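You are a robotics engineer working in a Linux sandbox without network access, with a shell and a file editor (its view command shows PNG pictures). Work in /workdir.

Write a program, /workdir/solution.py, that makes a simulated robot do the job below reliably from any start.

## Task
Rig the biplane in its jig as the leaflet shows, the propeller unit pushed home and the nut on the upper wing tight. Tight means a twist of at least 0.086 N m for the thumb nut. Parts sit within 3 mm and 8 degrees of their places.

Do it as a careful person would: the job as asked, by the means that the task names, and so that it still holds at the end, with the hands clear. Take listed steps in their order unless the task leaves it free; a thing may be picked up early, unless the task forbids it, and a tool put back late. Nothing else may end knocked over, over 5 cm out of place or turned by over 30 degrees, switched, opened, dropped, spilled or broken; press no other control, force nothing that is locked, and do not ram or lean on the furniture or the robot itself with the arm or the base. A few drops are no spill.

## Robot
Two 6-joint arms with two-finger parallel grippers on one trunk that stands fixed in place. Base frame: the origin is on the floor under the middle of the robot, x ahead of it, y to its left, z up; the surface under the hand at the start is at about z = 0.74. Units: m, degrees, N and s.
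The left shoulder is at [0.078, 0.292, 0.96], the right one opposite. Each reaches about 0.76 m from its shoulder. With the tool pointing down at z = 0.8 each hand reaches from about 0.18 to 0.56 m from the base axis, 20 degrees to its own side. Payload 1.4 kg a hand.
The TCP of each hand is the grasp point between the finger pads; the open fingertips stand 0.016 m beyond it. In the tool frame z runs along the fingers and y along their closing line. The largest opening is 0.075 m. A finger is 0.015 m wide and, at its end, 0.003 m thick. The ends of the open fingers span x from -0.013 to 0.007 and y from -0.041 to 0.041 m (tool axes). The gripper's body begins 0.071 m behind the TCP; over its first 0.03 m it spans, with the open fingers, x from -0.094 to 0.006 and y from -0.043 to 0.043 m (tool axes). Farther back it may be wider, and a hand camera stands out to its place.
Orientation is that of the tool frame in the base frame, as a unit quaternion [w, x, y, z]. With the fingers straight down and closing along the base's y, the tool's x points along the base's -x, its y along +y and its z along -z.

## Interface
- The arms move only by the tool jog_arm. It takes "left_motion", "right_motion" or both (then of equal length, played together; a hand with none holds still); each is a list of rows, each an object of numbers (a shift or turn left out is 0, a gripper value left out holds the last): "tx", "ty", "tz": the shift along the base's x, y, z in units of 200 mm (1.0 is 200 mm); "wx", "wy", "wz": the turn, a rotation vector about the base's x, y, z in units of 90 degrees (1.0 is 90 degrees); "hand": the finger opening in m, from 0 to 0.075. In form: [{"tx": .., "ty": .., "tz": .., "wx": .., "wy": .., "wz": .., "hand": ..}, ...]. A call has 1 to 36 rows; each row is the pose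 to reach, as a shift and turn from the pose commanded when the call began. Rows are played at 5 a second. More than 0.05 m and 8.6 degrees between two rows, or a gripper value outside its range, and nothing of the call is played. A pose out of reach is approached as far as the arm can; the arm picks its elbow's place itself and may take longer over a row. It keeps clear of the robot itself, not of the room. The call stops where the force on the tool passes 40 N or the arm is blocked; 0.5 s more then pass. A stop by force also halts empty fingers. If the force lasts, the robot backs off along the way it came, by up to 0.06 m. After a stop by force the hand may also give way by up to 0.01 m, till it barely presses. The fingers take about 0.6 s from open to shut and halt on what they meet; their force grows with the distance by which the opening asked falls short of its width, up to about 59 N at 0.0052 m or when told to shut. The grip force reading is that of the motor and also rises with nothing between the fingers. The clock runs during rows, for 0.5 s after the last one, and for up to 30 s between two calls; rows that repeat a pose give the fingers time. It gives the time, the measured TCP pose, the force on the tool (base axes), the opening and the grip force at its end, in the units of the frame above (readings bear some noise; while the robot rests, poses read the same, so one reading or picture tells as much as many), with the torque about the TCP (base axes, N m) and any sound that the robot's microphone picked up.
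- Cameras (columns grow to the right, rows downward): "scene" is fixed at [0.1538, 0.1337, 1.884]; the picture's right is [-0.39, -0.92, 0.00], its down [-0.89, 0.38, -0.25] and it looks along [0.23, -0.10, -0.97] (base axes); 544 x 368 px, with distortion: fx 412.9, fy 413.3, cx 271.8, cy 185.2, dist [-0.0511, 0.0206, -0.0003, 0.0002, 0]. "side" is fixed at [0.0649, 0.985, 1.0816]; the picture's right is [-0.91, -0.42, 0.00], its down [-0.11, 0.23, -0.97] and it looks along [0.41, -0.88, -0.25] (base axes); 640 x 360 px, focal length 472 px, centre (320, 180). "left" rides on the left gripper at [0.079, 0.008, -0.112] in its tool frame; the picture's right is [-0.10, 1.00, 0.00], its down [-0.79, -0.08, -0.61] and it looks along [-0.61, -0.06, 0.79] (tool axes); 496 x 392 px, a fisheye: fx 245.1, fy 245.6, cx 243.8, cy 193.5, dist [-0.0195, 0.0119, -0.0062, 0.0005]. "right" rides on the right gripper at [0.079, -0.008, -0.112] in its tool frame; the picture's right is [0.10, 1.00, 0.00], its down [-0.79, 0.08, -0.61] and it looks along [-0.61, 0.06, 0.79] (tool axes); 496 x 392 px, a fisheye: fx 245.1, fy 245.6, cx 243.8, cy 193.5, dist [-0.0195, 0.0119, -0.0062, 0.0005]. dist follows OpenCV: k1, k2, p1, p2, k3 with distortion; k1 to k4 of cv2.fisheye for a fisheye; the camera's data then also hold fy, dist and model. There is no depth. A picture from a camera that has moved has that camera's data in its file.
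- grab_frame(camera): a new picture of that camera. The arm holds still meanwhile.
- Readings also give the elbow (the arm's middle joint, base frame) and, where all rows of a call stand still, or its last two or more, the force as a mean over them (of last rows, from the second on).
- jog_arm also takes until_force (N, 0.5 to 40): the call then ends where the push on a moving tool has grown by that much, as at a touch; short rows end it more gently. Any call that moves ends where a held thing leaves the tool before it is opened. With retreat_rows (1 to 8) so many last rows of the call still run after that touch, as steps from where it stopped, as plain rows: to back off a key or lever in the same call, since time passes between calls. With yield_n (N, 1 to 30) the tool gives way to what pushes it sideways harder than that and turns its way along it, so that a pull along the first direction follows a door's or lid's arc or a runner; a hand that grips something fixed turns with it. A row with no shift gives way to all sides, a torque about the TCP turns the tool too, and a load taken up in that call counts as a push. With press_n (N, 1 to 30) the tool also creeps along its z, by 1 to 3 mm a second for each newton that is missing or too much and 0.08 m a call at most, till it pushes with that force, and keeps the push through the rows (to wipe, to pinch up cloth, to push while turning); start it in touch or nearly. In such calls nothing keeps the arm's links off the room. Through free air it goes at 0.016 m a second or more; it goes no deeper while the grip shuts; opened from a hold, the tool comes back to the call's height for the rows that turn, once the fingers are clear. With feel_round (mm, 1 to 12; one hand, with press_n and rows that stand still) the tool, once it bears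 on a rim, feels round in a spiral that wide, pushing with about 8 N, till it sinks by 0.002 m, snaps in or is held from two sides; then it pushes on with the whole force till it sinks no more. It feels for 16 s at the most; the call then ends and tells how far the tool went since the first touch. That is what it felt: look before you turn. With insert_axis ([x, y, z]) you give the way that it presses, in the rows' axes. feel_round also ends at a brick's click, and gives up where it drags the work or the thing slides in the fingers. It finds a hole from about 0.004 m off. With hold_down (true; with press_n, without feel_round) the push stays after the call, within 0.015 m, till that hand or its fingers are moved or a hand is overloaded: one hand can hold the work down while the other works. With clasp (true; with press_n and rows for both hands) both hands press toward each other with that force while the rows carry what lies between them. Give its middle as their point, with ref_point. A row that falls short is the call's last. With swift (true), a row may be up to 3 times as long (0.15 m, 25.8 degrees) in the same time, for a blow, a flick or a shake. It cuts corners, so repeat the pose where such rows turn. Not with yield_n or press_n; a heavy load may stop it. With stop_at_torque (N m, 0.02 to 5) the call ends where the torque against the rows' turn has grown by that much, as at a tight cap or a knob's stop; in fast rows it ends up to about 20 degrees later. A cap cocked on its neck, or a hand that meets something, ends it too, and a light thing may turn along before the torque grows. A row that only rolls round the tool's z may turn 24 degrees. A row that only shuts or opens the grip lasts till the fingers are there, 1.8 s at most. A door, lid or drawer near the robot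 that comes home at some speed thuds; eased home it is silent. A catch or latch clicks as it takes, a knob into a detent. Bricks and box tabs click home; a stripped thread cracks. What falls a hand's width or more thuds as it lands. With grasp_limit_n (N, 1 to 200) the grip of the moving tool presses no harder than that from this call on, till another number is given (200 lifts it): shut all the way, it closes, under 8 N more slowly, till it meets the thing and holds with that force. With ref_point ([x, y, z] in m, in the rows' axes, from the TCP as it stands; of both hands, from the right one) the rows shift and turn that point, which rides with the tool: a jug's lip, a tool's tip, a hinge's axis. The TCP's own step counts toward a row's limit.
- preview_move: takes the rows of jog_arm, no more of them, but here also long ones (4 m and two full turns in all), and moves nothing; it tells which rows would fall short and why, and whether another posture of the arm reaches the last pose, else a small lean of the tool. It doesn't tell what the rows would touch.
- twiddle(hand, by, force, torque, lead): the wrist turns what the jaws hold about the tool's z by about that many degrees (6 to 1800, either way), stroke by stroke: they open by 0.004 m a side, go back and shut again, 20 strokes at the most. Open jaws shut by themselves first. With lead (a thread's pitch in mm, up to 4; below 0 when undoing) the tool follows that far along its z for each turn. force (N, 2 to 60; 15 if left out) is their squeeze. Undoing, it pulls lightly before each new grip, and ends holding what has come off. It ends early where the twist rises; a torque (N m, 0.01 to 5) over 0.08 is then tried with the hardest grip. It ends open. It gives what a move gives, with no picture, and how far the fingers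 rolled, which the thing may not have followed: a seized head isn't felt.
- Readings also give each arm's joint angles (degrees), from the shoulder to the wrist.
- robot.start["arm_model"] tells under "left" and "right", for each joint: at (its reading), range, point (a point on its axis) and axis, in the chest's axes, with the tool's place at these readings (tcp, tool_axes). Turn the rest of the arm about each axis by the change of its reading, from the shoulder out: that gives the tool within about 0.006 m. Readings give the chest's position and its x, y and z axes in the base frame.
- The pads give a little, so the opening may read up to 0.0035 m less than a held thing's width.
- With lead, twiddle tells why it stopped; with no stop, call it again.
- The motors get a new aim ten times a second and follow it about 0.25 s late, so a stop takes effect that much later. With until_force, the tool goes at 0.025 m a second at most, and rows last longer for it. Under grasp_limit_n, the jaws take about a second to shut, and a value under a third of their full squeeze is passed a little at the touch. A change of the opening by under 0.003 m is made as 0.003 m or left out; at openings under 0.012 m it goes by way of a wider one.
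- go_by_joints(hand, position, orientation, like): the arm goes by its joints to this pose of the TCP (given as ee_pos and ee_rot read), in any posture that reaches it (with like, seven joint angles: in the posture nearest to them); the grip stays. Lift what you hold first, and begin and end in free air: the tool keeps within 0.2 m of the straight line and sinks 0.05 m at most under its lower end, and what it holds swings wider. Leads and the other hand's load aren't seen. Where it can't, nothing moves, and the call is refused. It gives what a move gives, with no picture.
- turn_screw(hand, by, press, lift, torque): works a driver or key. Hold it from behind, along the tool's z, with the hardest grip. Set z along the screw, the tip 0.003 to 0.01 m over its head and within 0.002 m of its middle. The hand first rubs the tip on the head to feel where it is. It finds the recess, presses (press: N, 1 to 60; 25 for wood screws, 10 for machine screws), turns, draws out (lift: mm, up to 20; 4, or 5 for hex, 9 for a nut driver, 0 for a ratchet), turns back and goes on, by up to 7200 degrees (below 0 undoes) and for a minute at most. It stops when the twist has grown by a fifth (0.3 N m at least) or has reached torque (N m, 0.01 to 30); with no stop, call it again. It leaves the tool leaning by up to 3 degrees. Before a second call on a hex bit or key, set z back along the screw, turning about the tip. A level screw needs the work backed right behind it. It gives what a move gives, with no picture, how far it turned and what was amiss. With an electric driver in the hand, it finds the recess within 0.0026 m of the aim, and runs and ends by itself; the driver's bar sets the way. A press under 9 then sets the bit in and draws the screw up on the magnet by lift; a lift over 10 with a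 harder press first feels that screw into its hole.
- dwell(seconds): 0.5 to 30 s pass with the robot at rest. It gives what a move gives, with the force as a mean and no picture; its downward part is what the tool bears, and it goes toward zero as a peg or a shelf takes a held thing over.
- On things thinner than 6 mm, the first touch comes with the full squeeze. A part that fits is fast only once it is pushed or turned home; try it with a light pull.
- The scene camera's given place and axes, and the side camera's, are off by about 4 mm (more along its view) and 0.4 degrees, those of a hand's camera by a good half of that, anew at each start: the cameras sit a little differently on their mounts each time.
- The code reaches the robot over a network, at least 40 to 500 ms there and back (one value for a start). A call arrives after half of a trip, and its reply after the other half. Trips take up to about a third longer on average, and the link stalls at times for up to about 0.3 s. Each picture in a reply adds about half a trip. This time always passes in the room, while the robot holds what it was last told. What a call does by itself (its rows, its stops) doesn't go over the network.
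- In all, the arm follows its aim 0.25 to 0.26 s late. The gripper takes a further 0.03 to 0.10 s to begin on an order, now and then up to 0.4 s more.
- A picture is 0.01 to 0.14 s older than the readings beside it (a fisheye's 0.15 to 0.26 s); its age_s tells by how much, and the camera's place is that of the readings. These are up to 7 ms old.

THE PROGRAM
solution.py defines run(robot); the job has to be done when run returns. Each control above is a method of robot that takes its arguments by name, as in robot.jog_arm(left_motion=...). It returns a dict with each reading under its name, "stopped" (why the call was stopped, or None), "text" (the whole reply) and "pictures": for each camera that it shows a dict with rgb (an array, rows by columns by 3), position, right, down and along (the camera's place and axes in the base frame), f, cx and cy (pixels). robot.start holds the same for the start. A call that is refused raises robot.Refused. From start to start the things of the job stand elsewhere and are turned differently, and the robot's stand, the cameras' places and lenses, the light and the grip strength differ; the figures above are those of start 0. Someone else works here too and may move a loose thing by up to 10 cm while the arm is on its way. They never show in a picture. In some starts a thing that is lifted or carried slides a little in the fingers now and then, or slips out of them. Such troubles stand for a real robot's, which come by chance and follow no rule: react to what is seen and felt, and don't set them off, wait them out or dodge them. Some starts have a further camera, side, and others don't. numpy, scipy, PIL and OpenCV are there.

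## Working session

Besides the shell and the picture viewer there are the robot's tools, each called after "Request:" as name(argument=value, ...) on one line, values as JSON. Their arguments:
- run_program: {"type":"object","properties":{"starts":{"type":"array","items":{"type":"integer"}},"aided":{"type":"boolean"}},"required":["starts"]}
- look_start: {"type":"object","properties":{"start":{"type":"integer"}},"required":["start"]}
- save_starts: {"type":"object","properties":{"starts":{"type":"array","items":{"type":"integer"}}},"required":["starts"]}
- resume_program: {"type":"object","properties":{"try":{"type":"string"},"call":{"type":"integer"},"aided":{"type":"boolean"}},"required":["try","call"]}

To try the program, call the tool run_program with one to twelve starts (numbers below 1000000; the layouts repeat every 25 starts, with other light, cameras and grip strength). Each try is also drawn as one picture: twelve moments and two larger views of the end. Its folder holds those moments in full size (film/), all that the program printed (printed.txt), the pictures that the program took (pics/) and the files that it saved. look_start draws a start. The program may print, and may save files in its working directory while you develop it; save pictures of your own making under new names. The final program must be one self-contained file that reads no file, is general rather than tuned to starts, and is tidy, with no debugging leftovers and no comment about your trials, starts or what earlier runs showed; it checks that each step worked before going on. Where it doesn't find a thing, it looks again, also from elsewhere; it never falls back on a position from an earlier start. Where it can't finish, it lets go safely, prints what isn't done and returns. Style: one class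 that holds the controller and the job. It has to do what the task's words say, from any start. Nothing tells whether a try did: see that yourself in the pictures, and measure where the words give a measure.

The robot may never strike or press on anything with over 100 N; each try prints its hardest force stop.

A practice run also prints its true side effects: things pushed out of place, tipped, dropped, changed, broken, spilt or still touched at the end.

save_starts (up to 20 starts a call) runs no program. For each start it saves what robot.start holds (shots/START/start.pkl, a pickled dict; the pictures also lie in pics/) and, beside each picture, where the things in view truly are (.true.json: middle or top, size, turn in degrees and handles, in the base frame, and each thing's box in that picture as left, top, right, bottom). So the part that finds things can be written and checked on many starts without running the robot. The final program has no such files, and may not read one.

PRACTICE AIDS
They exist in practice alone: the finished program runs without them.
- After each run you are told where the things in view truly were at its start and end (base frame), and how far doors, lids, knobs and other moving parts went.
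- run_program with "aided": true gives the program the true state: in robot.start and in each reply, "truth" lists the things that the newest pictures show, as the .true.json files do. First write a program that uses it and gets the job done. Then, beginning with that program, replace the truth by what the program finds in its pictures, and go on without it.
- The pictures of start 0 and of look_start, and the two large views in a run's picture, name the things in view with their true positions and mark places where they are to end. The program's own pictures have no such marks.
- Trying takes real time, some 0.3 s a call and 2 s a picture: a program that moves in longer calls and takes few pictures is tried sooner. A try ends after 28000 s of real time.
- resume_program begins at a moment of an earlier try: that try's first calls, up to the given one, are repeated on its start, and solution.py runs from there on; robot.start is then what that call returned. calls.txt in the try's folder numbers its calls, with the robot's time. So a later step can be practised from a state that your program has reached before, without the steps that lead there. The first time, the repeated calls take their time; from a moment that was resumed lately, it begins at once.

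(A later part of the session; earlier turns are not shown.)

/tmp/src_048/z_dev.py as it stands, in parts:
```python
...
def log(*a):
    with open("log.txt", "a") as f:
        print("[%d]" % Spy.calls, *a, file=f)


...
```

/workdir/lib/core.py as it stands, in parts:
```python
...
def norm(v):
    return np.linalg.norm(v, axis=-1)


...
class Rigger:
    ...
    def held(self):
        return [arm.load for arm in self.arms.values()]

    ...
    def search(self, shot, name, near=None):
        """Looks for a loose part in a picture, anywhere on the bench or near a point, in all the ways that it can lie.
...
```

```bash
cd /workdir; awk -F'[][]' '$2>=596 && $2<=665' runs/048_start609/log.txt | grep -v nudge | cut -c1-200 | sed 's/ jig [0-9]*\/[0-9.]*//; s/ \(tai\|fin\|pro\|pyl\|nut\|UW\) [0-9]*\/[0-9.]*//g'
```

```text
[597] look left q 0.66 LW 120/0.62 LS 54/0.43 fus 139/0.66 RS 15/0.83
[600] settle left True [ 0.29  1.62 -1.77  0.84  0.07  0.05] in 3
[601] look left q 0.66 LW 115/0.59 LS 63/0.48 fus 146/0.64 RS 13/0.72
[607] settle left False [ 1.04 -1.72  1.4   0.18  0.08 -0.12] in 6
[607] guarding at [14.18 58.54  4.  ] way [-0.07 -0.39 -0.92] [-1.04  1.72 -1.4  -0.18 -0.08  0.12]
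[607] MARK ready right strut clock 1210.1 cpu 227 01:44:31
[608] look right q 0.68 LW 139/0.61 LS 20/0.64 fus 131/0.60 RS 13/0.26
[609] look left q 0.65 LW 119/0.60 LS 56/0.46 fus 144/0.64 RS 10/0.77
[609]     miss 3.55 gaps [ 0.16  1.37 21.97  0.16  1.64 21.8 ] rot [-0.51  0.69  1.1 ] doubt 0.69
[610]   swing lead 2.23 [ 0.05  0.68 -0.1   0.11 -0.05 -0.02] sunk 4.70
[612] look right q 0.68 LW 138/0.60 LS 18/0.66 fus 135/0.60 RS 12/0.20
[613] look left q 0.65 LW 118/0.60 LS 57/0.43 fus 145/0.65 RS 7/0.74
[613]     miss 3.66 gaps [-1.4   0.72 17.52 -1.41  1.02 17.2 ] rot [-0.76  1.3   1.21] doubt 0.69
[615] look right q 0.68 LW 138/0.59 LS 19/0.63 fus 135/0.60 RS 12/0.17
[616] look left q 0.66 LW 119/0.60 LS 58/0.46 fus 144/0.66 RS 9/0.69
[616]     miss 0.55 gaps [ 2.02  0.99 17.88  2.02  1.13 17.72] rot [-0.79  0.66  0.56] doubt 0.69
[618] look right q 0.68 LW 137/0.58 LS 19/0.61 fus 132/0.60 RS 11/0.21
[619] look left q 0.65 LW 119/0.60 LS 58/0.47 fus 144/0.64 RS 8/0.62
[619]     miss 0.39 gaps [ 2.3   1.01 17.91  2.3   1.01 17.75] rot [-0.75  0.62  0.02] doubt 0.68
[620]   swing lead 2.24 [ 0.07  0.71 -0.09  0.09 -0.11 -0.01] sunk 5.02
[621]   swing lead 2.54 [-0.    0.83 -0.05  0.12 -0.07 -0.03] sunk 6.10
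[622]   swing lead 2.84 [ 0.06  0.81  0.02  0.1  -0.08 -0.01] sunk 6.32
[623]   swing lead 3.14 [ 0.1   1.22 -0.07  0.1  -0.12 -0.03] sunk 8.93
[624]   swing lead 3.44 [ 0.02  1.24 -0.08  0.08 -0.11 -0.01] sunk 9.08
[625]   swing lead 3.74 [ 0.11  1.8  -0.09 -0.18 -0.17  0.02] sunk 13.17
[627] look right q 0.69 LW 140/0.59 LS 20/0.64 fus 145/0.60 RS 9/0.17
[628] look left q 0.65 LW 119/0.56 LS 56/0.51 fus 143/0.64 RS 4/0.63
[628]     swung gaps [-0.73 -0.64  4.98 -0.74 -0.56  4.48] rot [-1.45  2.01  0.33] doubt 0.68
[628] MARK entered right strut clock 1230.3 cpu 232 01:45:20
[630] refit right strut 0.28 -> 0.60 [-4.37  4.86 -2.63  6.07  2.84 -2.08]
[630] look right q 0.69 LW 131/0.61 LS 19/0.65 fus 150/0.59 RS 13/0.60
[631] look left q 0.65 LW 115/0.57 LS 55/0.50 fus 143/0.61 RS 4/0.41
[631]     lowered gaps [-4.91  4.47 -2.27 -4.93  4.08 -3.  ] rot [ 5.96  2.9  -1.78] doubt 4.05
[634] look right q 0.67 LW 135/0.50 LS 20/0.58 fus 151/0.58 RS 13/0.44
[635] look left q 0.63 LW 117/0.58 LS 56/0.39 fus 142/0.61 RS 4/0.47
[635]     shaken gaps [-4.66  4.41 -2.81 -4.69  4.   -3.59] rot [ 5.63  3.1  -1.85] doubt 3.86
[637] refit lower wing 0.35 -> 0.57 [ 0.24 -0.04  0.2  -0.36 -0.5   0.86]
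[637] look right q 0.61 LW 137/0.57 LS 20/0.43 fus 150/0.56 RS 15/0.52
[638] look left q 0.63 LW 115/0.61 LS 58/0.49 fus 140/0.64
[638]     lowered gaps [-4.25  3.7  -2.76 -4.26  3.43 -3.17] rot [ 1.91  1.67 -1.12] doubt 3.76
[641] look right q 0.64 LW 139/0.51 LS 21/0.58 fus 150/0.50 RS 14/0.52
[642] look left q 0.64 LW 113/0.60 LS 59/0.43 fus 142/0.64
[642]     shaken gaps [-3.7   3.9  -3.77 -3.72  3.48 -4.12] rot [ 1.97  1.41 -1.74] doubt 3.60
[644] look right q 0.65 LW 137/0.46 LS 19/0.60 fus 147/0.55 RS 15/0.45
[645] look left q 0.64 LW 115/0.57 LS 59/0.46 fus 141/0.64
[645]     lowered gaps [-3.75  3.65 -2.21 -3.76  3.26 -2.51] rot [ 1.41  1.19 -1.61] doubt 3.52
[648] look right q 0.66 LW 138/0.55 LS 20/0.60 fus 149/0.53 RS 14/0.53
[649] look left q 0.65 LW 113/0.61 LS 61/0.44 fus 143/0.63
[649]     shaken gaps [-3.7   3.81 -3.7  -3.72  3.34 -4.04] rot [ 1.75  1.36 -1.94] doubt 3.41
[651] look right q 0.66 LW 135/0.58 LS 21/0.64 fus 151/0.54 RS 16/0.49
[652] look left q 0.65 LW 115/0.61 LS 61/0.46 fus 142/0.61
[652]     lowered gaps [-3.45  3.67 -3.31 -3.45  3.21 -3.5 ] rot [ 1.46  0.74 -1.91] doubt 3.32
[654] TROUBLE the right strut didn't go in
[654] MARK trouble clock 1277.7 cpu 239 01:47:08
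[659] look left q 0.29 LW 70/0.07 LS 42/0.17 fus 132/0.03 RS 7/0.57
[662] look right q 0.21 LW 88/0.16 LS 13/0.13 fus 117/0.05 RS 19/0.22
[662]     confirm left strut gaps [-0.37  0.48 -0.43 -0.37  0.54 -0.47] rot [0.36 0.19 0.25] doubt 0.23
[665] look left q 0.34 LW 78/0.05 LS 40/0.03 fus 52/0.06
[665] search left strut left True [-25.56  -9.7   78.91 -95.91  -0.07  90.21]
```

```bash
cd /workdir; awk -F'[][]' '$2>=725 && $2<=790' runs/048_start613/log.txt | grep -v nudge | cut -c1-200 | sed 's/ jig [0-9]*\/[0-9.]*//; s/ \(tai\|fin\|pro\|pyl\|nut\|UW\) [0-9]*\/[0-9.]*//g'
```

```text
[725] look left q 0.60 LW 112/0.54 LS 31/0.30 fus 148/0.49 RS 27/0.57
[725]     miss 2.29 gaps [ 3.88  1.44 16.07  3.87  1.38 16.26] rot [-0.05 -0.78 -0.21] doubt 0.79
[727] refit right strut 0.29 -> 0.44 [-0.13 -0.15 -0.37  0.05 -0.27  0.24]
[727] look right q 0.70 LW 99/0.56 LS 8/0.51 fus 135/0.62 RS 12/0.44
[728] look left q 0.60 LW 114/0.53 LS 31/0.32 fus 149/0.50 RS 23/0.59
[728]     miss 2.08 gaps [ 0.36 -0.74 16.02  0.36 -0.76 16.16] rot [-1.   -0.58 -0.09] doubt 0.73
[730] look right q 0.70 LW 103/0.58 LS 8/0.51 fus 137/0.62 RS 21/0.31
[731] look left q 0.60 LW 113/0.53 LS 31/0.29 fus 150/0.50 RS 26/0.56
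[731]     miss 1.46 gaps [ 0.43  0.45 16.2   0.43  0.16 16.33] rot [-1.13 -0.5  -1.18] doubt 0.65
[733] look right q 0.70 LW 109/0.56 LS 8/0.51 fus 137/0.63 RS 21/0.31
[734] look left q 0.60 LW 111/0.57 LS 31/0.31 fus 153/0.50 RS 26/0.58
[734]     miss 0.60 gaps [ 2.16  1.14 16.18  2.16  0.94 16.38] rot [-1.06 -0.77 -0.8 ] doubt 0.60
[736] look right q 0.70 LW 106/0.58 LS 8/0.50 fus 137/0.62 RS 21/0.31
[737] look left q 0.60 LW 111/0.53 LS 31/0.32 fus 153/0.50 RS 26/0.57
[737]     miss 0.68 gaps [ 2.13  0.51 16.26  2.13  0.48 16.44] rot [-1.19 -0.73 -0.12] doubt 0.57
[739] refit right strut 0.27 -> 0.46 [-1.07  0.57 -0.94  1.03  0.4   1.45]
[739] look right q 0.69 LW 111/0.55 LS 8/0.48 fus 135/0.63 RS 21/0.46
[740] refit right strut 0.41 -> 0.56 [ 1.02 -0.45  1.25 -0.7  -0.61 -0.19]
[740] look left q 0.60 LW 111/0.54 LS 31/0.34 fus 153/0.51 RS 22/0.56
[740]     miss 0.61 gaps [ 1.59  1.22 16.5   1.58  1.55 16.7 ] rot [-0.66 -0.84  1.36] doubt 0.93
[741]   swing lead 2.27 [-0.05  0.64 -0.04  0.1   0.02 -0.05] sunk 4.73
[742]   swing lead 2.57 [-0.02  0.64  0.    0.05  0.01 -0.04] sunk 4.95
[743]   swing lead 2.87 [-0.02  1.15 -0.09  0.14  0.04 -0.03] sunk 8.48
[745] look right q 0.67 LW 118/0.47 LS 9/0.37 fus 139/0.59 RS 15/0.30
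[746] look left q 0.58 LW 107/0.43 LS 32/0.28 fus 155/0.49 RS 19/0.48
[746]     swung gaps [-1.14 -0.1   9.04 -1.15  0.36  8.87] rot [-1.14  0.7   1.92] doubt 0.81
[746] MARK entered right strut clock 1383.1 cpu 257 01:49:29
[748] look right q 0.64 LW 123/0.39 LS 7/0.26 fus 138/0.60 RS 11/0.34
[749] look left q 0.55 LW 109/0.35 LS 31/0.24 fus 157/0.44 RS 19/0.44
[749]     lowered gaps [-1.17 -0.04  9.04 -1.17  0.11  9.06] rot [-0.63 -0.07  0.62] doubt 0.77
[752] look right q 0.66 LW 126/0.44 LS 7/0.32 fus 145/0.59 RS 13/0.29
[753] look left q 0.56 LW 107/0.39 LS 31/0.27 fus 154/0.46 RS 21/0.40
[753]     shaken gaps [ 0.71 -0.26  7.75  0.71 -0.2   7.77] rot [-1.03 -0.09  0.25] doubt 0.78
[755] reseat lower wing 0.44 0.50 [ 0.36 -0.06 -0.55 -0.36 -0.13  3.36]
[755] look right q 0.66 LW 122/0.50 LS 8/0.29 fus 146/0.61 RS 13/0.31
[756] reseat lower wing 0.55 0.56 [ 0.35  0.25  0.03 -0.14  0.18  3.81]
[756] reseat propeller 0.60 0.65 [-0.71  0.15  0.04 -0.67  0.15 -0.07]
[756] look left q 0.61 LW 109/0.56 LS 30/0.34 fus 146/0.53 RS 21/0.43
[756]     lowered gaps [ 0.71 -0.42  8.13  0.71 -0.39  8.11] rot [-2.2   0.07  0.12] doubt 0.83
[759] reseat lower wing 0.53 0.53 [ 0.61  0.03 -0.26 -0.2  -0.04  3.75]
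[759] look right q 0.68 LW 129/0.53 LS 8/0.39 fus 143/0.63 RS 11/0.37
[760] reseat lower wing 0.57 0.57 [ 0.49  0.17  0.01 -0.25  0.09  4.1 ]
[760] look left q 0.63 LW 109/0.57 LS 30/0.30 fus 142/0.56 RS 18/0.49
[760]     shaken gaps [ 0.66 -0.19  6.3   0.66 -0.27  6.41] rot [-2.33 -0.43 -0.35] doubt 0.84
[763] reseat lower wing 0.54 0.54 [ 0.49 -0.01  0.08 -0.31 -0.1   4.35]
[763] refit right strut 0.28 -> 0.54 [ 0.44  3.42 -0.75  4.71 -1.2  -0.63]
[763] look right q 0.69 LW 129/0.54 LS 9/0.38 fus 144/0.64 RS 8/0.54
[764] reseat lower wing 0.57 0.57 [ 0.54  0.14  0.09 -0.28  0.05  4.41]
[764] look left q 0.63 LW 101/0.57 LS 29/0.30 fus 144/0.53 RS 23/0.37
[764]     shaken gaps [1.16 3.12 3.39 1.15 2.79 3.79] rot [ 2.25 -1.64 -1.32] doubt 4.12
[766] reseat lower wing 0.35 0.52 [ 0.4  -0.3   0.76 -0.66 -0.3   0.98]
[766] refit tailplane 0.35 -> 0.65 [ 0.11 -0.11  0.06 -0.06  0.27 -0.27]
[766] look right q 0.63 LW 138/0.52 LS 7/0.29 fus 146/0.58 RS 12/0.35
[767] look left q 0.60 LW 98/0.52 LS 33/0.34 fus 156/0.51 RS 26/0.32
[767]     lowered gaps [1.4  3.   3.33 1.4  2.76 3.51] rot [ 0.62 -0.73 -1.  ] doubt 4.10
[769] TROUBLE the right strut didn't go in
[769] MARK trouble clock 1428.2 cpu 266 01:51:27
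[774] look left q 0.19 LW 52/0.10 LS 34/0.15 fus 124/0.10 RS 7/0.75
[778] look right q 0.23 LW 60/0.08 LS 10/0.37 fus 127/0.12 RS 16/0.12
[778]     confirm left strut gaps [-0.01 -0.45 -0.63 -0.01 -0.41 -0.59] rot [ 0.03 -0.19  0.15] doubt 0.35
[778]     confirm pylon gaps [-0.1  -0.58  0.18 -0.1  -0.4   0.12] rot [-0.06  0.21  0.58] doubt 0.18
[781] look left q 0.21 LW 25/0.05 LS 55/0.12 fus 103/0.11 RS 6/0.76
[781] search pylon left True [-76.57  43.68  59.25 120.14   0.03   0.06]
[783] reseat pylon 0.20 0.20 [-58.88  36.11 -19.24 -85.22  52.06 -19.6 ]
[783] look left q 0.32 LW 103/0.07 LS 28/0.17 fus 133/0.09
[783] search pylon left True [-17.76 111.96  51.23  -5.85   2.22  -2.83]
[785] reseat pylon 0.19 0.19 [-13.02 113.32 -26.45 -13.14 111.34 -26.99]
[785] look left q 0.29 LW 55/0.10 LS 26/0.26 fus 76/0.10 RS 6/0.83
[785] search pylon left True [-36.62  89.96  29.93 -86.91  -3.58 -10.96]
[786] reseat pylon 0.37 0.37 [-23.14  99.28 -48.96 -40.33  81.32 -48.02]
[786] look left q 0.28 LW 74/0.11 LS 30/0.22 fus 84/0.11 RS 6/0.85
[786] inspect pylon True [-36.41  89.82  29.58 -86.91  -2.86 -10.21] doubt 2.1
[786]     DISPLACED pylon gaps [-23.14  99.28 -48.96 -40.33  81.32 -48.02] rot [-10.04   5.03 -87.41] doubt 2.19
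[786]     confirm propeller gaps [-0.86  0.23 -0.46 -0.8   0.23 -0.57] rot [-0.52 -1.62 -0.26] doubt 0.30
[788] look left q 0.21 LW 99/0.06 fus 179/0.04
[788] search propeller left True [-35.1    5.2   88.69 148.03  -0.28  -0.03]
[790] reseat propeller 0.12 0.12 [-0.35 24.33 26.36 -6.78  2.2  26.31]
[790] look left q 0.32 LW 76/0.04 fus 129/0.05
[790] search propeller left True [-30.49  -5.83  88.58 -98.32  13.8  168.85]
```

```bash
cd /workdir; cat > /tmp/w2.py <<'E'
import re,glob,numpy as np
for f in sorted(glob.glob('/workdir/runs/04[678]_*/log.txt')):
    L=open(f).read().split('\n'); held=None; state=''
    for i,l in enumerate(L):
        m=re.search(r'MARK (ready|entered|inserted|fitted|trouble) ?([a-z ]*?) ?clock',l)
        if m: state=m.group(1); held=m.group(2)
        m=re.search(r'\] refit (.*?) ([\d.]+) -> ([\d.]+) \[(.*)\]',l)
        if m and m.group(1)==held and state in('ready','entered'):
            v=np.array(m.group(4).split(),float)
            if np.linalg.norm(v[:3])>2 or np.linalg.norm(v[3:])>3.5:
                short={"lower wing": "LW", "upper wing": "UW", "left strut": "LS", "right strut": "RS"}.get(held,held[:3])
                nxt=[x for x in L[i+1:i+6] if 'look' in x][:2]
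                seen=[re.search(r'look (\w)',x).group(1)+' '+(re.search(short+r' (\d+/[\d.]+)',x) or [0,'-'])[1] for x in nxt]
                g=next((x for x in L[i+1:i+12] if 'gaps' in x),'')
                print(f.split('/')[3],l.split(']')[0][1:],state,short,m.group(2),m.group(3),np.round(v,1),seen,re.sub(r'\s+',' ',g)[:80])
E
python3 /tmp/w2.py | cut -c1-210 | head -70
```

```text
046_start403 363 ready pro 0.14 0.59 [-0.5 -0.2 -2.9  0.   1.1 -0.3] ['r 84/0.59', 'l 25/0.64'] [364] miss 1.08 gaps [-19.41 1.04 -0.94 -19.41 1.04 -1.01] rot [-0.36 1.18 -0.02
046_start404 130 entered LW 0.50 0.66 [-0.2 -0.1  3.  -2.1 -0.4 -0.2] ['l 103/0.66', 'r 95/0.42'] [131] shaken gaps [0.22 0.45 3.28 0.06 0.41 0.13] rot [-1.64 -0.22 0.09] doubt 0
046_start404 248 ready tai 0.31 0.69 [ 0.2 -0.8  2.1 -0.8 -0.1 -0.2] ['r 41/0.69'] [248] miss 3.55 gaps [ 5.92 -3.77 19.7 5.92 -4.03 19.78] rot [-0.88 -0.16 -0.57]
046_start404 252 ready tai 0.30 0.56 [-0.   0.6 -2.1  0.8  0.1  0.3] ['l 36/0.56', 'r 44/0.56'] [253] miss 2.74 gaps [ 3.15 -1.56 6.98 3.15 -1.63 6.73] rot [ 0.47 0.55 -0.17] d
046_start404 803 entered pyl 0.31 0.42 [-0.4 -1.7 -0.6 -6.   0.  -0.2] ['r 43/0.42', 'l 24/0.62'] [804] lowered gaps [ 0.68 -0.28 19.12 0.59 0.95 20.5 ] rot [ 1.66 -4.35 4. ] dou
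046_start411 755 ready nut 0.24 0.40 [ 1.7  0.8  0.9  4.2 -2.2 -0.1] ['r 25/0.40', 'l 9/0.56'] [756] swung gaps [0.05 2.47 5.29] rot [ 3.66 -0.9 0.95] doubt 0.88
046_start411 843 ready nut 0.30 0.40 [ 1.2  0.8 -0.9  5.4 -0.4  0.2] ['r 24/0.40', 'l 10/0.41'] [844] miss 1.99 gaps [1.97 1.4 7.07] rot [ 4.21 -1.71 -1.38] doubt 2.32
046_start413 546 ready RS 0.32 0.43 [-2.7  0.9 -0.7  2.4  2.6  0.1] ['r 12/0.43', 'l 31/0.54'] [547] miss 0.57 gaps [ 1.6 1.02 15.6 1.6 1.1 15.73] rot [-2.08 -0.53 0.3 ] doubt
046_start421 1289 ready LS 0.33 0.44 [-3.6  0.2  1.3  0.8  5.9  0.5] ['r 27/0.44', 'l 37/0.54'] [1290] miss 1.74 gaps [ 0.66 2.23 18.47 0.64 2.33 17.73] rot [1.95 3.04 0.37] do
046_start422 754 ready UW 0.23 0.41 [-1.  -0.8  2.7  1.1  3.1  4.1] ['l 91/0.41', 'r 60/0.42'] [755] miss 5.39 gaps [-1.96 -0.98 26.07 -2.04 -2.56 25.56 -7.26 -1.53 27.01 3.26
046_start422 758 ready UW 0.29 0.52 [ 2.   1.7 -3.1 -0.5 -0.7 -5.1] ['r 58/0.52', 'l 90/0.39'] [758] miss 3.66 gaps [ 3.33 1.55 18.41 3.31 0.84 18.67 0.93 1.25 19.75 5.71 1.13
046_start422 760 ready UW 0.22 0.39 [-0.5  2.7 -1.3 -5.2  3.1  2.9] ['l 90/0.39', 'r 64/0.56'] [761] miss 3.62 gaps [ 2.98 1.82 22.91 2.96 1.76 23.59 2.74 1.79 24.2 3.21 1.78 
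046_start422 761 ready UW 0.25 0.56 [ 1.9  1.3 -0.3  5.1 -4.3 -3. ] ['r 64/0.56', 'l 88/0.17'] [761] miss 3.62 gaps [ 2.98 1.82 22.91 2.96 1.76 23.59 2.74 1.79 24.2 3.21 1.78 
046_start422 771 ready UW 0.17 0.41 [-1.5  0.8 -2.8 -9.8  8.1  0.7] ['l 79/0.41', 'r 60/0.49'] [772] miss 1.54 gaps [-0.36 -0.59 19.31 -0.37 -0.89 18.81 -1.29 -0.69 21.25 0.55
046_start422 772 ready UW 0.23 0.49 [ 1.  -0.4  3.7  9.4 -5.8 -1.6] ['r 60/0.49', 'l 92/0.40'] [772] miss 1.54 gaps [-0.36 -0.59 19.31 -0.37 -0.89 18.81 -1.29 -0.69 21.25 0.55
046_start422 774 ready UW 0.18 0.40 [-2.9 -1.3  1.3 -4.2  1.8  4. ] ['l 92/0.40', 'r 66/0.39'] [775] miss 4.55 gaps [-1.88 -2.01 22.45 -1.99 -0.95 20.75 1.86 -1.3 24.27 -5.73 
046_start422 775 ready UW 0.27 0.39 [ 0.2 -0.1  0.8  3.4  2.4 -0.6] ['r 66/0.39', 'l 81/0.39'] [775] miss 4.55 gaps [-1.88 -2.01 22.45 -1.99 -0.95 20.75 1.86 -1.3 24.27 -5.73 
046_start422 777 ready UW 0.25 0.39 [-0.2  0.2  0.   4.4 -0.   3.8] ['l 81/0.39', 'r 58/0.36'] [778] miss 3.20 gaps [ 1.84 -2.28 22.52 1.8 -1.09 22.82 5.85 -1.42 18.83 -2.21 -
046_start422 781 ready UW 0.32 0.51 [ 2.6  0.4 -3.3 -3.5 -6.  -4.9] ['r 58/0.51', 'l 83/0.43'] [781] miss 4.77 gaps [ 2.29 -0.46 15.88 2.11 -1.97 17.91 -3.3 -0.85 20.55 7.69 -
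046_start422 783 ready UW 0.17 0.43 [-2.8 -0.5  2.9  4.4 -0.7  4.6] ['l 83/0.43', 'r 62/0.47'] [784] miss 5.81 gaps [-2.72 -4.12 21.55 -2.78 -2.81 22.16 1.73 -3.17 17.91 -7.23
046_start422 841 ready UW 0.19 0.41 [-0.   0.1  2.1  4.3 -0.2  0.2] ['l 82/0.41', 'r 61/0.47'] [842] swung gaps [ 0.85 -0.17 14.29 0.85 -0.23 14.31 0.68 -0.02 9.67 1.02 -0.38 
046_start422 867 ready UW 0.15 0.41 [-0.   0.2  1.4  3.8  0.   0.1] ['l 90/0.41', 'r 61/0.48'] [868] swung gaps [ 0.94 -0.19 13.99 0.94 -0.21 14.02 0.89 -0.01 9.24 0.99 -0.39 
046_start422 1101 ready UW 0.32 0.45 [-0.8 -3.5 -0.4  1.4 -1.8 -1.3] ['r 75/0.45', 'l 88/0.29'] [1101] miss 3.39 gaps [-0.24 -3.2 19.68 -0.25 -3.83 19.77 -2.37 -3.46 21.04 1.88
046_start422 1106 ready UW 0.29 0.39 [ 0.   0.5  0.8  1.4 -5.5  2.7] ['l 86/0.39', 'r 71/0.39'] [1107] miss 2.39 gaps [ 0.94 -0.43 18.82 0.84 0.33 20.57 3.53 0.02 18.74 -1.75 -
046_start422 1217 ready UW 0.33 0.45 [-0.9  0.8  3.3  7.6  4.2  3.6] ['l 84/0.45', 'r 73/0.47'] [1218] miss 5.23 gaps [-2.69 -2.01 21.96 -2.8 -0.67 20.41 1.28 -0.97 15.88 -6.77
046_start422 1218 ready UW 0.29 0.47 [-0.3 -1.1 -1.8 -2.7 -0.5  0.9] ['r 73/0.47', 'l 83/0.45'] [1218] miss 5.23 gaps [-2.69 -2.01 21.96 -2.8 -0.67 20.41 1.28 -0.97 15.88 -6.77
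046_start422 1221 ready UW 0.25 0.48 [-0.2 -0.8 -1.6 -3.4 -1.3  0.3] ['r 72/0.48', 'l 80/0.44'] [1221] miss 2.59 gaps [ 3.03 -2.78 21.59 3.01 -3.03 22.28 2.11 -2.88 23.47 3.94 
046_start422 1224 ready UW 0.21 0.51 [-0.1 -0.7 -1.3 -3.7 -1.5  0.5] ['r 73/0.51', 'l 82/0.44'] [1224] miss 1.09 gaps [ 1.57 -2.3 23.57 1.56 -2.21 24.07 1.8 -2.24 25.15 1.33 -2
046_start422 1227 ready UW 0.20 0.44 [ 0.2  0.1  1.2  3.4  0.8 -0.6] ['l 82/0.44', 'r 74/0.50'] [1228] miss 2.19 gaps [ 1.34 -2.85 19.3 1.34 -2.94 19.72 1.01 -2.87 21. 1.67 -2.
046_start422 1228 ready UW 0.25 0.50 [ 0.  -1.  -1.6 -3.8 -0.9  0. ] ['r 74/0.50', 'l 82/0.44'] [1228] miss 2.19 gaps [ 1.34 -2.85 19.3 1.34 -2.94 19.72 1.01 -2.87 21. 1.67 -2.
046_start422 1230 ready UW 0.21 0.44 [0.2 0.2 1.3 3.7 0.6 0. ] ['l 82/0.44', 'r 74/0.54'] [1231] miss 0.63 gaps [ 0.9 -1.11 17.72 0.89 -1.17 18.15 0.68 -1.14 18.85 1.11 -
046_start422 1231 ready UW 0.32 0.54 [ 0.1 -1.1 -1.7 -3.9 -0.9 -0.3] ['r 74/0.54', 'l 81/0.43'] [1231] miss 0.63 gaps [ 0.9 -1.11 17.72 0.89 -1.17 18.15 0.68 -1.14 18.85 1.11 -
046_start422 1233 ready UW 0.22 0.43 [0.1 0.2 1.4 3.6 0.2 0.2] ['l 81/0.43', 'r 75/0.53'] [1234] miss 0.61 gaps [ 1. -1.15 17.83 0.99 -1.06 18.27 1.29 -1.1 18.69 0.7 -1.1
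046_start422 1234 ready UW 0.26 0.53 [-0.  -0.6 -1.2 -3.5 -0.4 -0.1] ['r 75/0.53', 'l 82/0.44'] [1234] miss 0.61 gaps [ 1. -1.15 17.83 0.99 -1.06 18.27 1.29 -1.1 18.69 0.7 -1.1
046_start422 1236 ready UW 0.21 0.44 [ 0.1  0.6  1.1  3.5 -0.1  0.2] ['l 82/0.44', 'r 75/0.52'] [1237] miss 0.94 gaps [ 1.23 -1.36 17.62 1.22 -1.39 18.1 1.11 -1.37 18.53 1.34 -
046_start422 1237 ready UW 0.24 0.52 [ 0.1 -1.1 -1.2 -3.7  0.2 -0.2] ['r 75/0.52', 'l 81/0.46'] [1237] miss 0.94 gaps [ 1.23 -1.36 17.62 1.22 -1.39 18.1 1.11 -1.37 18.53 1.34 -
046_start422 1239 ready UW 0.20 0.46 [0.1 0.4 1.  3.7 0.5 0.3] ['l 81/0.46', 'r 74/0.55'] [1240] miss 0.49 gaps [ 1.11 -0.7 17.39 1.1 -0.78 17.85 0.83 -0.74 18.19 1.38 -0
046_start422 1240 ready UW 0.25 0.55 [ 0.  -0.3 -1.2 -3.8 -0.4 -0.5] ['r 74/0.55'] [1240] miss 0.49 gaps [ 1.11 -0.7 17.39 1.1 -0.78 17.85 0.83 -0.74 18.19 1.38 -0
046_start422 1248 ready UW 0.20 0.44 [-0.   0.1  1.   3.9  0.4  0.4] ['l 81/0.44', 'r 74/0.50'] [1249] swung gaps [ 1.19 -1.8 15.25 1.18 -1.96 15.68 0.63 -1.88 16.19 1.73 -1.89
046_start422 1249 ready UW 0.23 0.50 [ 0.2 -0.4 -1.  -3.8 -0.5 -0.6] ['r 74/0.50', 'l 81/0.45'] [1249] swung gaps [ 1.19 -1.8 15.25 1.18 -1.96 15.68 0.63 -1.88 16.19 1.73 -1.89
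046_start422 1252 ready UW 0.22 0.45 [-0.   0.2  1.   3.7  0.3  0.6] ['l 81/0.45', 'r 75/0.55'] [1253] shaken gaps [ 1.5 -2.98 15.42 1.5 -3.05 15.74 1.25 -3.01 16.44 1.75 -3.03
046_start422 1253 ready UW 0.26 0.55 [ 0.2 -0.4 -0.9 -3.6 -0.2 -0.7] ['r 75/0.55', 'l 80/0.44'] [1253] shaken gaps [ 1.5 -2.98 15.42 1.5 -3.05 15.74 1.25 -3.01 16.44 1.75 -3.03
046_start422 1255 ready UW 0.16 0.44 [-0.2  0.1  0.9  3.5  0.5  0.6] ['l 80/0.44', 'r 73/0.56'] [1256] miss 2.52 gaps [-1.37 -1.67 18.55 -1.37 -1.69 18.62 -1.45 -1.68 18.54 -1.
046_start422 1258 ready UW 0.15 0.47 [0.  0.6 0.8 3.6 0.8 0.6] ['l 81/0.47', 'r 72/0.54'] [1259] miss 0.92 gaps [ 1.16 0.13 17.47 1.16 -0.12 17.71 0.34 0.01 17.54 1.99 0.
046_start422 1259 ready UW 0.29 0.54 [ 0.4 -0.4 -1.2 -4.3 -0.5 -1.2] ['r 72/0.54', 'l 106/0.39'] [1259] miss 0.92 gaps [ 1.16 0.13 17.47 1.16 -0.12 17.71 0.34 0.01 17.54 1.99 0.
047_start507 580 ready RS 0.30 0.52 [-2.8  2.6  0.3  2.4  2.3 -1. ] ['r 8/0.52', 'l 19/0.53'] [581] swung gaps [-2.38 3.07 8.68 -2.4 3.04 7.88] rot [ 2.68 3.28 -0.18] doubt 1
047_start507 587 ready RS 0.31 0.43 [ 3.8  0.7  1.1  0.7 -4.5 -0.7] ['r 12/0.43', 'l 21/0.63'] [588] miss 1.38 gaps [ 2.71 0.91 18.21 2.65 0.01 18.99] rot [-1.22 -3.17 -3.73] 
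047_start507 629 ready RS 0.28 0.45 [ 3.2 -0.1  0.5 -0.1 -2.4 -3. ] ['r 15/0.45', 'l 22/0.66'] [630] miss 0.67 gaps [ 1.76 0.94 15.37 1.75 1.03 15.08] rot [-1.55 1.19 0.41] do
047_start507 630 ready RS 0.45 0.66 [-1.5  0.7 -1.5  0.3  1.7  2. ] ['l 22/0.66'] [630] miss 0.67 gaps [ 1.76 0.94 15.37 1.75 1.03 15.08] rot [-1.55 1.19 0.41] do
047_start507 680 ready RS 0.28 0.41 [-1.4 -1.   1.  -1.6  2.8 -3.3] ['r 16/0.41', 'l 19/0.68'] [681] miss 1.65 gaps [ 1.66 0.29 18.22 1.65 0.08 17.9 ] rot [-1.15 1.31 -0.84] d
047_start507 715 entered RS 0.34 0.58 [ 2.4  0.8  0.7  1.4 -1.1 -1.1] ['r 12/0.58', 'l 12/0.50'] [716] shaken gaps [0.13 1.62 3.4 0.11 1.01 3.45] rot [ 0.12 -0.2 -2.5 ] doubt 1.
047_start511 832 entered nut 0.12 0.46 [ 1.6  0.2 -1.2  0.1 -4.  -0.3] ['r 11/0.46', 'l 12/0.43'] [833] lowered gaps [0.53 0.82 0.22] rot [ 0.4 -3.65 -1.18] doubt 1.08
047_start514 245 ready tai 0.01 0.69 [-0.   3.3  3.9 12.3  0.2 -0.6] ['r 10/0.69', 'l 37/0.56'] [246] miss 18.55 gaps [-17.82 2.52 6.79 -17.88 4.11 6.25] rot [20.09 1.8 3.27] d
047_start517 749 ready RS 0.28 0.44 [-4.1  0.4 -0.6  1.5  4.4 -0. ] ['r 10/0.44', 'l 22/0.43'] [750] miss 2.62 gaps [-1.17 -0.02 13.85 -1.26 -1.17 12.65] rot [-0.92 4.96 -4.68
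047_start517 753 ready RS 0.33 0.50 [ 1.2  0.5  2.1  0.6 -0.8  1.6] ['l 21/0.50', 'r 19/0.44'] [753] miss 1.25 gaps [ 2.5 1.66 16.57 2.49 2.04 16.8 ] rot [ 1.48 -0.91 1.56] do
047_start517 756 ready RS 0.47 0.75 [ 1.2 -0.8  1.9 -0.9 -2.   0.1] ['l 18/0.75', 'r 11/0.35'] [756] miss 1.10 gaps [ 1.6 0.48 18.24 1.58 0.99 18.84] rot [ 1.48 -2.42 2.1 ] do
048_start602 559 ready RS 0.25 0.43 [-6.2 -0.9 -1.4 -0.6  4.4  1.5] ['r 15/0.43', 'l 6/0.29'] [560] ABORT level 1 upset 0 belied 0 0 gaps [-6.58 1.91 22.5 -6.64 2.41 21.34] r
048_start602 569 ready RS 0.34 0.69 [ 5.2  0.5  2.6  0.8 -2.6  0.4] ['l 16/0.69', 'r 10/0.38'] [569] miss 1.94 gaps [ 4.35 2.37 18.88 4.34 2.35 19.44] rot [ 1.95 -2.3 -0.04] d
048_start602 599 ready RS 0.22 0.45 [-3.2 -0.2 -0.3  0.   2.1  0.2] ['r 10/0.45', 'l 11/0.84'] [600] miss 3.73 gaps [-0.09 0.83 17.05 -0.27 3.04 16.58] rot [3.49 2.21 9.02] do
048_start602 613 ready RS 0.29 0.47 [ 2.7 -0.4  1.4 -0.8 -3.2  0.4] ['r 11/0.47', 'l 14/0.71'] [614] miss 3.12 gaps [ 4.6 0.07 15.93 4.53 -1.12 16.71] rot [-3.27 -3.05 -4.96] 
048_start604 427 ready pyl 0.25 0.40 [-0.1  0.2 -3.   0.9  0.1 -0.4] ['r 42/0.40', 'l 35/0.70'] [428] miss 4.45 gaps [-3.06 -0.83 39.11 -3.08 -1.56 39.12] rot [ 0.56 -0.04 -2.3
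048_start604 430 ready pyl 0.34 0.52 [ 0.2  0.5 -4.6 -2.5 -0.6 -1.6] ['r 41/0.52', 'l 35/0.71'] [431] miss 1.63 gaps [ 0.25 0.19 39.54 0.2 -1.08 39.53] rot [ 1.26 -0.04 -4.03] 
048_start604 431 ready pyl 0.40 0.71 [-0.4 -0.6  4.3  3.   1.6 -0.1] ['l 35/0.71', 'r 42/0.40'] [431] miss 1.63 gaps [ 0.25 0.19 39.54 0.2 -1.08 39.53] rot [ 1.26 -0.04 -4.03] 
048_start607 729 ready RS 0.50 0.74 [ 0.5 -0.4  2.3 -0.4 -0.9 -1.1] ['l 27/0.74', 'r 11/0.31'] [729] miss 0.87 gaps [ 5.54 1.34 23.87 5.52 0.99 24.57] rot [ 0.24 -2.88 -1.43] 
048_start607 742 ready RS 0.19 0.41 [ 1.8  0.9  0.3  1.9 -1.7 -0.3] ['r 12/0.41', 'l 27/0.76'] [743] miss 0.65 gaps [ 2.4 0.59 15.4 2.39 0.24 15.84] rot [ 0.08 -1.8 -1.45] dou
048_start609 630 entered RS 0.28 0.60 [-4.4  4.9 -2.6  6.1  2.8 -2.1] ['r 13/0.60', 'l 4/0.41'] [631] lowered gaps [-4.91 4.47 -2.27 -4.93 4.08 -3. ] rot [ 5.96 2.9 -1.78] doub
048_start613 586 entered pyl 0.34 0.67 [ 0.  -1.3  2.2  0.2 -0.1  0.3] ['l 14/0.67', 'r 29/0.65'] [586] lowered gaps [-0.71 0.49 3.92 -0.71 0.61 3.86] rot [0.97 0.19 0.4 ] doubt 
048_start613 589 entered pyl 0.49 0.65 [-0.1  1.6  0.8  4.2  0.   0.1] ['r 29/0.65', 'l 6/0.59'] [590] shaken gaps [-0.63 1.98 -0.7 -0.63 2.1 -0.99] rot [4.16 0.93 0.35] doubt 0
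048_start613 721 ready RS 0.30 0.50 [ 0.2  2.2 -1.3  3.9 -0.9 -0.6] ['r 10/0.50', 'l 32/0.45'] [722] miss 1.53 gaps [ 0.96 1.75 13.36 0.89 0.37 13.55] rot [ 1.12 -0.82 -5.66] 
048_start613 763 entered RS 0.28 0.54 [ 0.4  3.4 -0.8  4.7 -1.2 -0.6] ['r 8/0.54', 'l 23/0.37'] [764] shaken gaps [1.16 3.12 3.39 1.15 2.79 3.79] rot [ 2.25 -1.64 -1.32] doubt 
```

```bash
cd /workdir; for s in 607 622 611 623 616; do echo == $s; grep -E "MARK (fitted upper|fitted nut|tight|end|ready nut|entered nut)|TROUBLE|STOP|DISPLACED|plan nut|take nut" runs/048_start$s/log.txt | awk -F'[][]' '$2>500' | cut -c1-110 | tail -42; done
```

```text
== 607
[827] MARK fitted upper wing clock 1625.5 cpu 320 01:55:17
[836] plan nut left seat 2.5 lean 19 68 at [0.   0.   8.96] 3.7s
[842] take nut False width 35.9 force 0.1 off plan [-11.71  -8.13 -45.96  41.07   8.09   2.2 ]
[850] plan nut left seat 7.0 lean 45 41 at [0.   0.   9.38] 8.0s
[857] take nut False width 35.4 force 0.0 off plan [ 11.34 -28.86 -42.68 -52.8   97.28  18.3 ]
[863] plan nut right spot 7.0 lean 5 15 at [0.19 1.54 6.4 ] 6.4s
[869] take nut False width 27.8 force 0.1 off plan [  5.05  10.72 -57.17 -18.01   5.13   1.66]
[872] plan nut left seat 2.3 lean 12 71 at [0.   0.   7.06] 4.0s
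[883] take nut True width 17.8 force 27.3 off plan [ 0.35 -1.73  0.14  6.83  1.35  0.35]
[883] TROUBLE there is no way to the seat of the nut
[907] plan nut left seat 8.0 lean 13 70 at [0.  0.  9.5] 7.7s
[912] plan nut left seat 9.7 lean 16 72 at [ 0.    0.   10.96] 7.6s
[927] take nut True width 19.7 force 28.9 off plan [-0.91 -2.29  0.26  2.54 -1.85  0.13]
[933] MARK ready nut clock 1972.9 cpu 398 02:01:15
[1144] TROUBLE the nut didn't go in
[1160] MARK ready nut clock 2303.6 cpu 443 02:10:35
[1383] TROUBLE the nut didn't go in
[1399] MARK ready nut clock 2658.9 cpu 489 02:19:40
[1631] TROUBLE the nut didn't go in
[1654] plan nut right spot 49.8 lean 13 3 at [0.63 1.68 6.4 ] 7.9s
[1673] take nut True width 12.7 force 31.1 off plan [ 1.71 -0.43  1.17  4.05 11.55  0.38]
[1686] plan nut right seat 2.6 lean 2 82 at [0.   0.   8.83] 3.2s
[1689] plan nut right seat 4.0 lean 3 70 at [0.   0.   6.28] 3.4s
[1701] take nut True width 17.8 force 27.3 off plan [ 3.15 -0.71 -1.15  2.28 18.65  1.65]
[1701] TROUBLE there is no way to the seat of the nut
[1724] plan nut right seat 7.6 lean 13 78 at [ 0.   0.  11.1] 7.3s
[1742] plan nut right seat 1.3 lean 14 17 at [ 0.    0.   10.13] 2.0s
[1746] take nut False width 35.9 force 0.0 off plan [  23.19    0.29  -54.19   -5.82   -0.3  -161.5 ]
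[1754] plan nut right seat 1.3 lean 15 18 at [0.   0.   9.89] 2.0s
[1764] take nut False width 35.9 force 0.1 off plan [ 15.25  -1.94 -43.68   1.66  -1.67  93.6 ]
[1776] plan nut right seat 3.2 lean 52 48 at [ 0.    0.   10.73] 3.2s
[1787] take nut True width 18.1 force 26.6 off plan [ -0.53   0.02  -1.74   0.51 -13.34  -0.3 ]
[1787] TROUBLE there is no way to the seat of the nut
[1811] plan nut right seat 1.4 lean 22 20 at [ 0.   0.  11.2] 2.6s
[1815] plan nut right seat 1.3 lean 22 22 at [ 0.    0.   11.18] 2.1s
[1826] take nut True width 18.4 force 29.1 off plan [-0.2  -0.16 -1.13  0.29  0.87  0.01]
[1831] MARK ready nut clock 3526.8 cpu 621 02:37:57
[1857] MARK entered nut clock 3551.7 cpu 626 02:38:36
[1864] MARK fitted nut clock 3559.4 cpu 627 02:38:49
[2037] MARK tight clock 4008.1 cpu 637 02:48:36
[2047] MARK end clock 4052.4 cpu 640 02:49:11
== 622
[610] MARK fitted upper wing clock 1246.0 cpu 235 01:47:30
[616] plan nut right seat 3.5 lean 53 46 at [ 0.    0.   10.91] 4.3s
[631] take nut True width 18.5 force 26.1 off plan [ 1.92 -0.15 -0.34  0.54  7.61 -0.26]
[640] TROUBLE the nut can't be made out in the hand
[654] MARK ready nut clock 1374.8 cpu 255 01:50:07
[775] TROUBLE the nut didn't go in
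[789] MARK ready nut clock 1578.2 cpu 296 01:55:54
[835] TROUBLE the nut didn't go in
[855] plan nut right seat 3.1 lean 43 42 at [ 0.   0.  10.8] 4.4s
[860] plan nut right seat 2.6 lean 39 37 at [ 0.    0.   10.64] 4.4s
[875] take nut True width 18.3 force 26.4 off plan [ 1.14  0.92 -0.83 -0.25  1.18  0.01]
[881] MARK ready nut clock 1785.8 cpu 337 02:00:29
[904] MARK entered nut clock 1809.9 cpu 343 02:01:15
[911] MARK fitted nut clock 1818.4 cpu 345 02:01:32
[1069] MARK tight clock 2273.2 cpu 355 02:11:12
[1079] MARK end clock 2318.7 cpu 359 02:11:39
== 611
[618] MARK fitted upper wing clock 1381.2 cpu 240 01:48:01
[624] plan nut right seat 4.5 lean 9 67 at [0.   0.   8.05] 4.4s
[636] take nut True width 17.6 force 28.9 off plan [ -0.67   1.29  -1.6  -15.56  -0.17  -0.1 ]
[636] TROUBLE there is no way to the seat of the nut
[657] plan nut right seat 1.1 lean 7 7 at [ 0.    0.   10.87] 1.9s
[661] plan nut right seat 1.2 lean 1 0 at [ 0.    0.   10.33] 2.0s
[676] take nut True width 18.6 force 29.1 off plan [ 0.15 -2.2   1.51 -1.    0.04  0.05]
[682] MARK ready nut clock 1575.3 cpu 270 01:51:34
[715] MARK entered nut clock 1617.6 cpu 277 01:52:47
[719] MARK fitted nut clock 1623.7 cpu 277 01:52:54
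[916] MARK tight clock 2158.1 cpu 290 02:03:53
[925] MARK end clock 2199.6 cpu 295 02:04:25
== 623
[753] plan nut right seat 2.7 lean 38 40 at [ 0.    0.   11.16] 4.0s
[757] take nut False width 35.4 force 0.1 off plan [ 40.82 -10.28 -71.81 131.45 120.25  -6.23]
[761] plan nut right seat 2.8 lean 38 34 at [0.   0.   9.45] 4.0s
[767] take nut False width 35.9 force 0.0 off plan [ 29.13  -3.45 -35.    -0.81   5.05  13.62]
[771] plan nut right seat 2.1 lean 39 34 at [ 0.    0.   10.83] 4.3s
[775] take nut False width 35.7 force 0.1 off plan [ 45.64  -4.86 -45.12  -3.87   4.14 111.84]
[775] TROUBLE the nut couldn't be gripped
[785] plan nut right seat 2.8 lean 43 43 at [ 0.    0.   10.78] 3.9s
[790] plan nut right seat 2.1 lean 38 38 at [ 0.    0.   11.16] 3.9s
[794] take nut False width 35.7 force 0.1 off plan [  41.13    0.46  -70.19   80.5  -159.76    0.89]
[799] plan nut right seat 2.5 lean 39 40 at [ 0.    0.   10.96] 4.2s
[803] take nut False width 35.7 force 0.1 off plan [ 41.71  -7.2  -45.62  -0.74  -1.05  60.25]
[807] plan nut right seat 2.1 lean 36 41 at [ 0.    0.   11.15] 4.4s
[814] take nut False width 35.7 force 0.1 off plan [  33.09    1.92  -37.98   -2.54   -0.43 -103.02]
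[820] plan nut right seat 2.0 lean 39 38 at [ 0.    0.   10.75] 4.1s
[824] take nut False width 35.7 force 0.0 off plan [ 37.18  -2.26 -46.7    1.24   0.29  14.97]
[830] plan nut right seat 2.1 lean 41 38 at [ 0.   0.  10.7] 4.2s
[834] take nut False width 35.5 force 0.1 off plan [ 40.95  -1.96 -43.96  -1.13   3.   -38.72]
[841] plan nut right seat 2.1 lean 39 41 at [ 0.    0.   10.41] 4.0s
[845] take nut False width 35.5 force 0.1 off plan [ 44.24   1.53 -46.72  -3.08  -1.28 -93.76]
[851] plan nut right seat 2.1 lean 39 42 at [ 0.    0.   10.82] 3.8s
[856] take nut False width 36.0 force 0.1 off plan [ 38.95  -4.13 -45.1   -0.98  -0.61   3.62]
[863] plan nut right seat 2.3 lean 37 32 at [ 0.    0.   10.67] 4.1s
[870] take nut False width 36.0 force 0.1 off plan [ 31.42  -0.6  -35.4    0.94   5.97 -50.01]
[874] plan nut right seat 2.2 lean 35 35 at [ 0.    0.   10.69] 4.4s
[881] take nut False width 36.0 force 0.1 off plan [ 27.71  -0.92 -37.15   0.95  -0.39 -36.07]
[888] plan nut right seat 2.3 lean 38 34 at [ 0.    0.   10.96] 4.3s
[894] take nut False width 35.9 force 0.0 off plan [ 30.17  -3.22 -34.91  -0.96   5.34  33.85]
[894] TROUBLE the nut couldn't be gripped
[906] plan nut right seat 2.0 lean 41 42 at [ 0.    0.   10.48] 4.2s
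[910] take nut False width 35.9 force 0.1 off plan [ 41.17  -6.86 -43.95   0.84   2.27  20.96]
[914] plan nut right seat 2.3 lean 38 41 at [ 0.    0.   10.68] 4.5s
[918] take nut False width 35.7 force 0.2 off plan [ 38.4   -7.69 -45.9    0.14  -2.1   24.94]
[926] plan nut right seat 2.1 lean 41 40 at [ 0.    0.   11.04] 3.9s
[930] take nut False width 35.7 force 0.0 off plan [ 47.76 -10.05 -42.31   0.41   1.    78.13]
[934] plan nut right seat 2.1 lean 35 39 at [ 0.    0.   10.99] 3.7s
[946] take nut True width 18.9 force 28.4 off plan [ 0.11  0.09 -0.16  0.   -1.51  0.03]
[951] MARK ready nut clock 2458.5 cpu 453 02:05:38
[972] MARK entered nut clock 2486.6 cpu 457 02:06:19
[976] MARK fitted nut clock 2493.3 cpu 457 02:06:27
[1167] MARK tight clock 3038.8 cpu 466 02:16:56
[1177] MARK end clock 3080.6 cpu 469 02:17:20
== 616
[635] MARK fitted upper wing clock 1214.0 cpu 246 01:47:31
[640] plan nut right seat 1.2 lean 9 9 at [0.   0.   8.89] 2.8s
[651] take nut True width 19.0 force 25.6 off plan [ 0.49 -0.31  0.02  0.51  0.47 -0.06]
[658] MARK ready nut clock 1284.2 cpu 257 01:48:53
[688] MARK entered nut clock 1317.2 cpu 266 01:50:03
[692] MARK fitted nut clock 1322.8 cpu 267 01:50:11
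[864] STOP jog_arm stopped in row 29 (right hand): the held thing left the tool; the commanded pose is now the
[867] TROUBLE the fingers lost the nut
[876]     DISPLACED propeller gaps [-3.75  0.62 -0.8  -4.77  0.57 -1.  ] rot [-0.77 -4.15  4.93] doubt 0.45
[981] MARK tight clock 2056.1 cpu 318 02:07:29
[989] MARK end clock 2093.8 cpu 321 02:07:52
```

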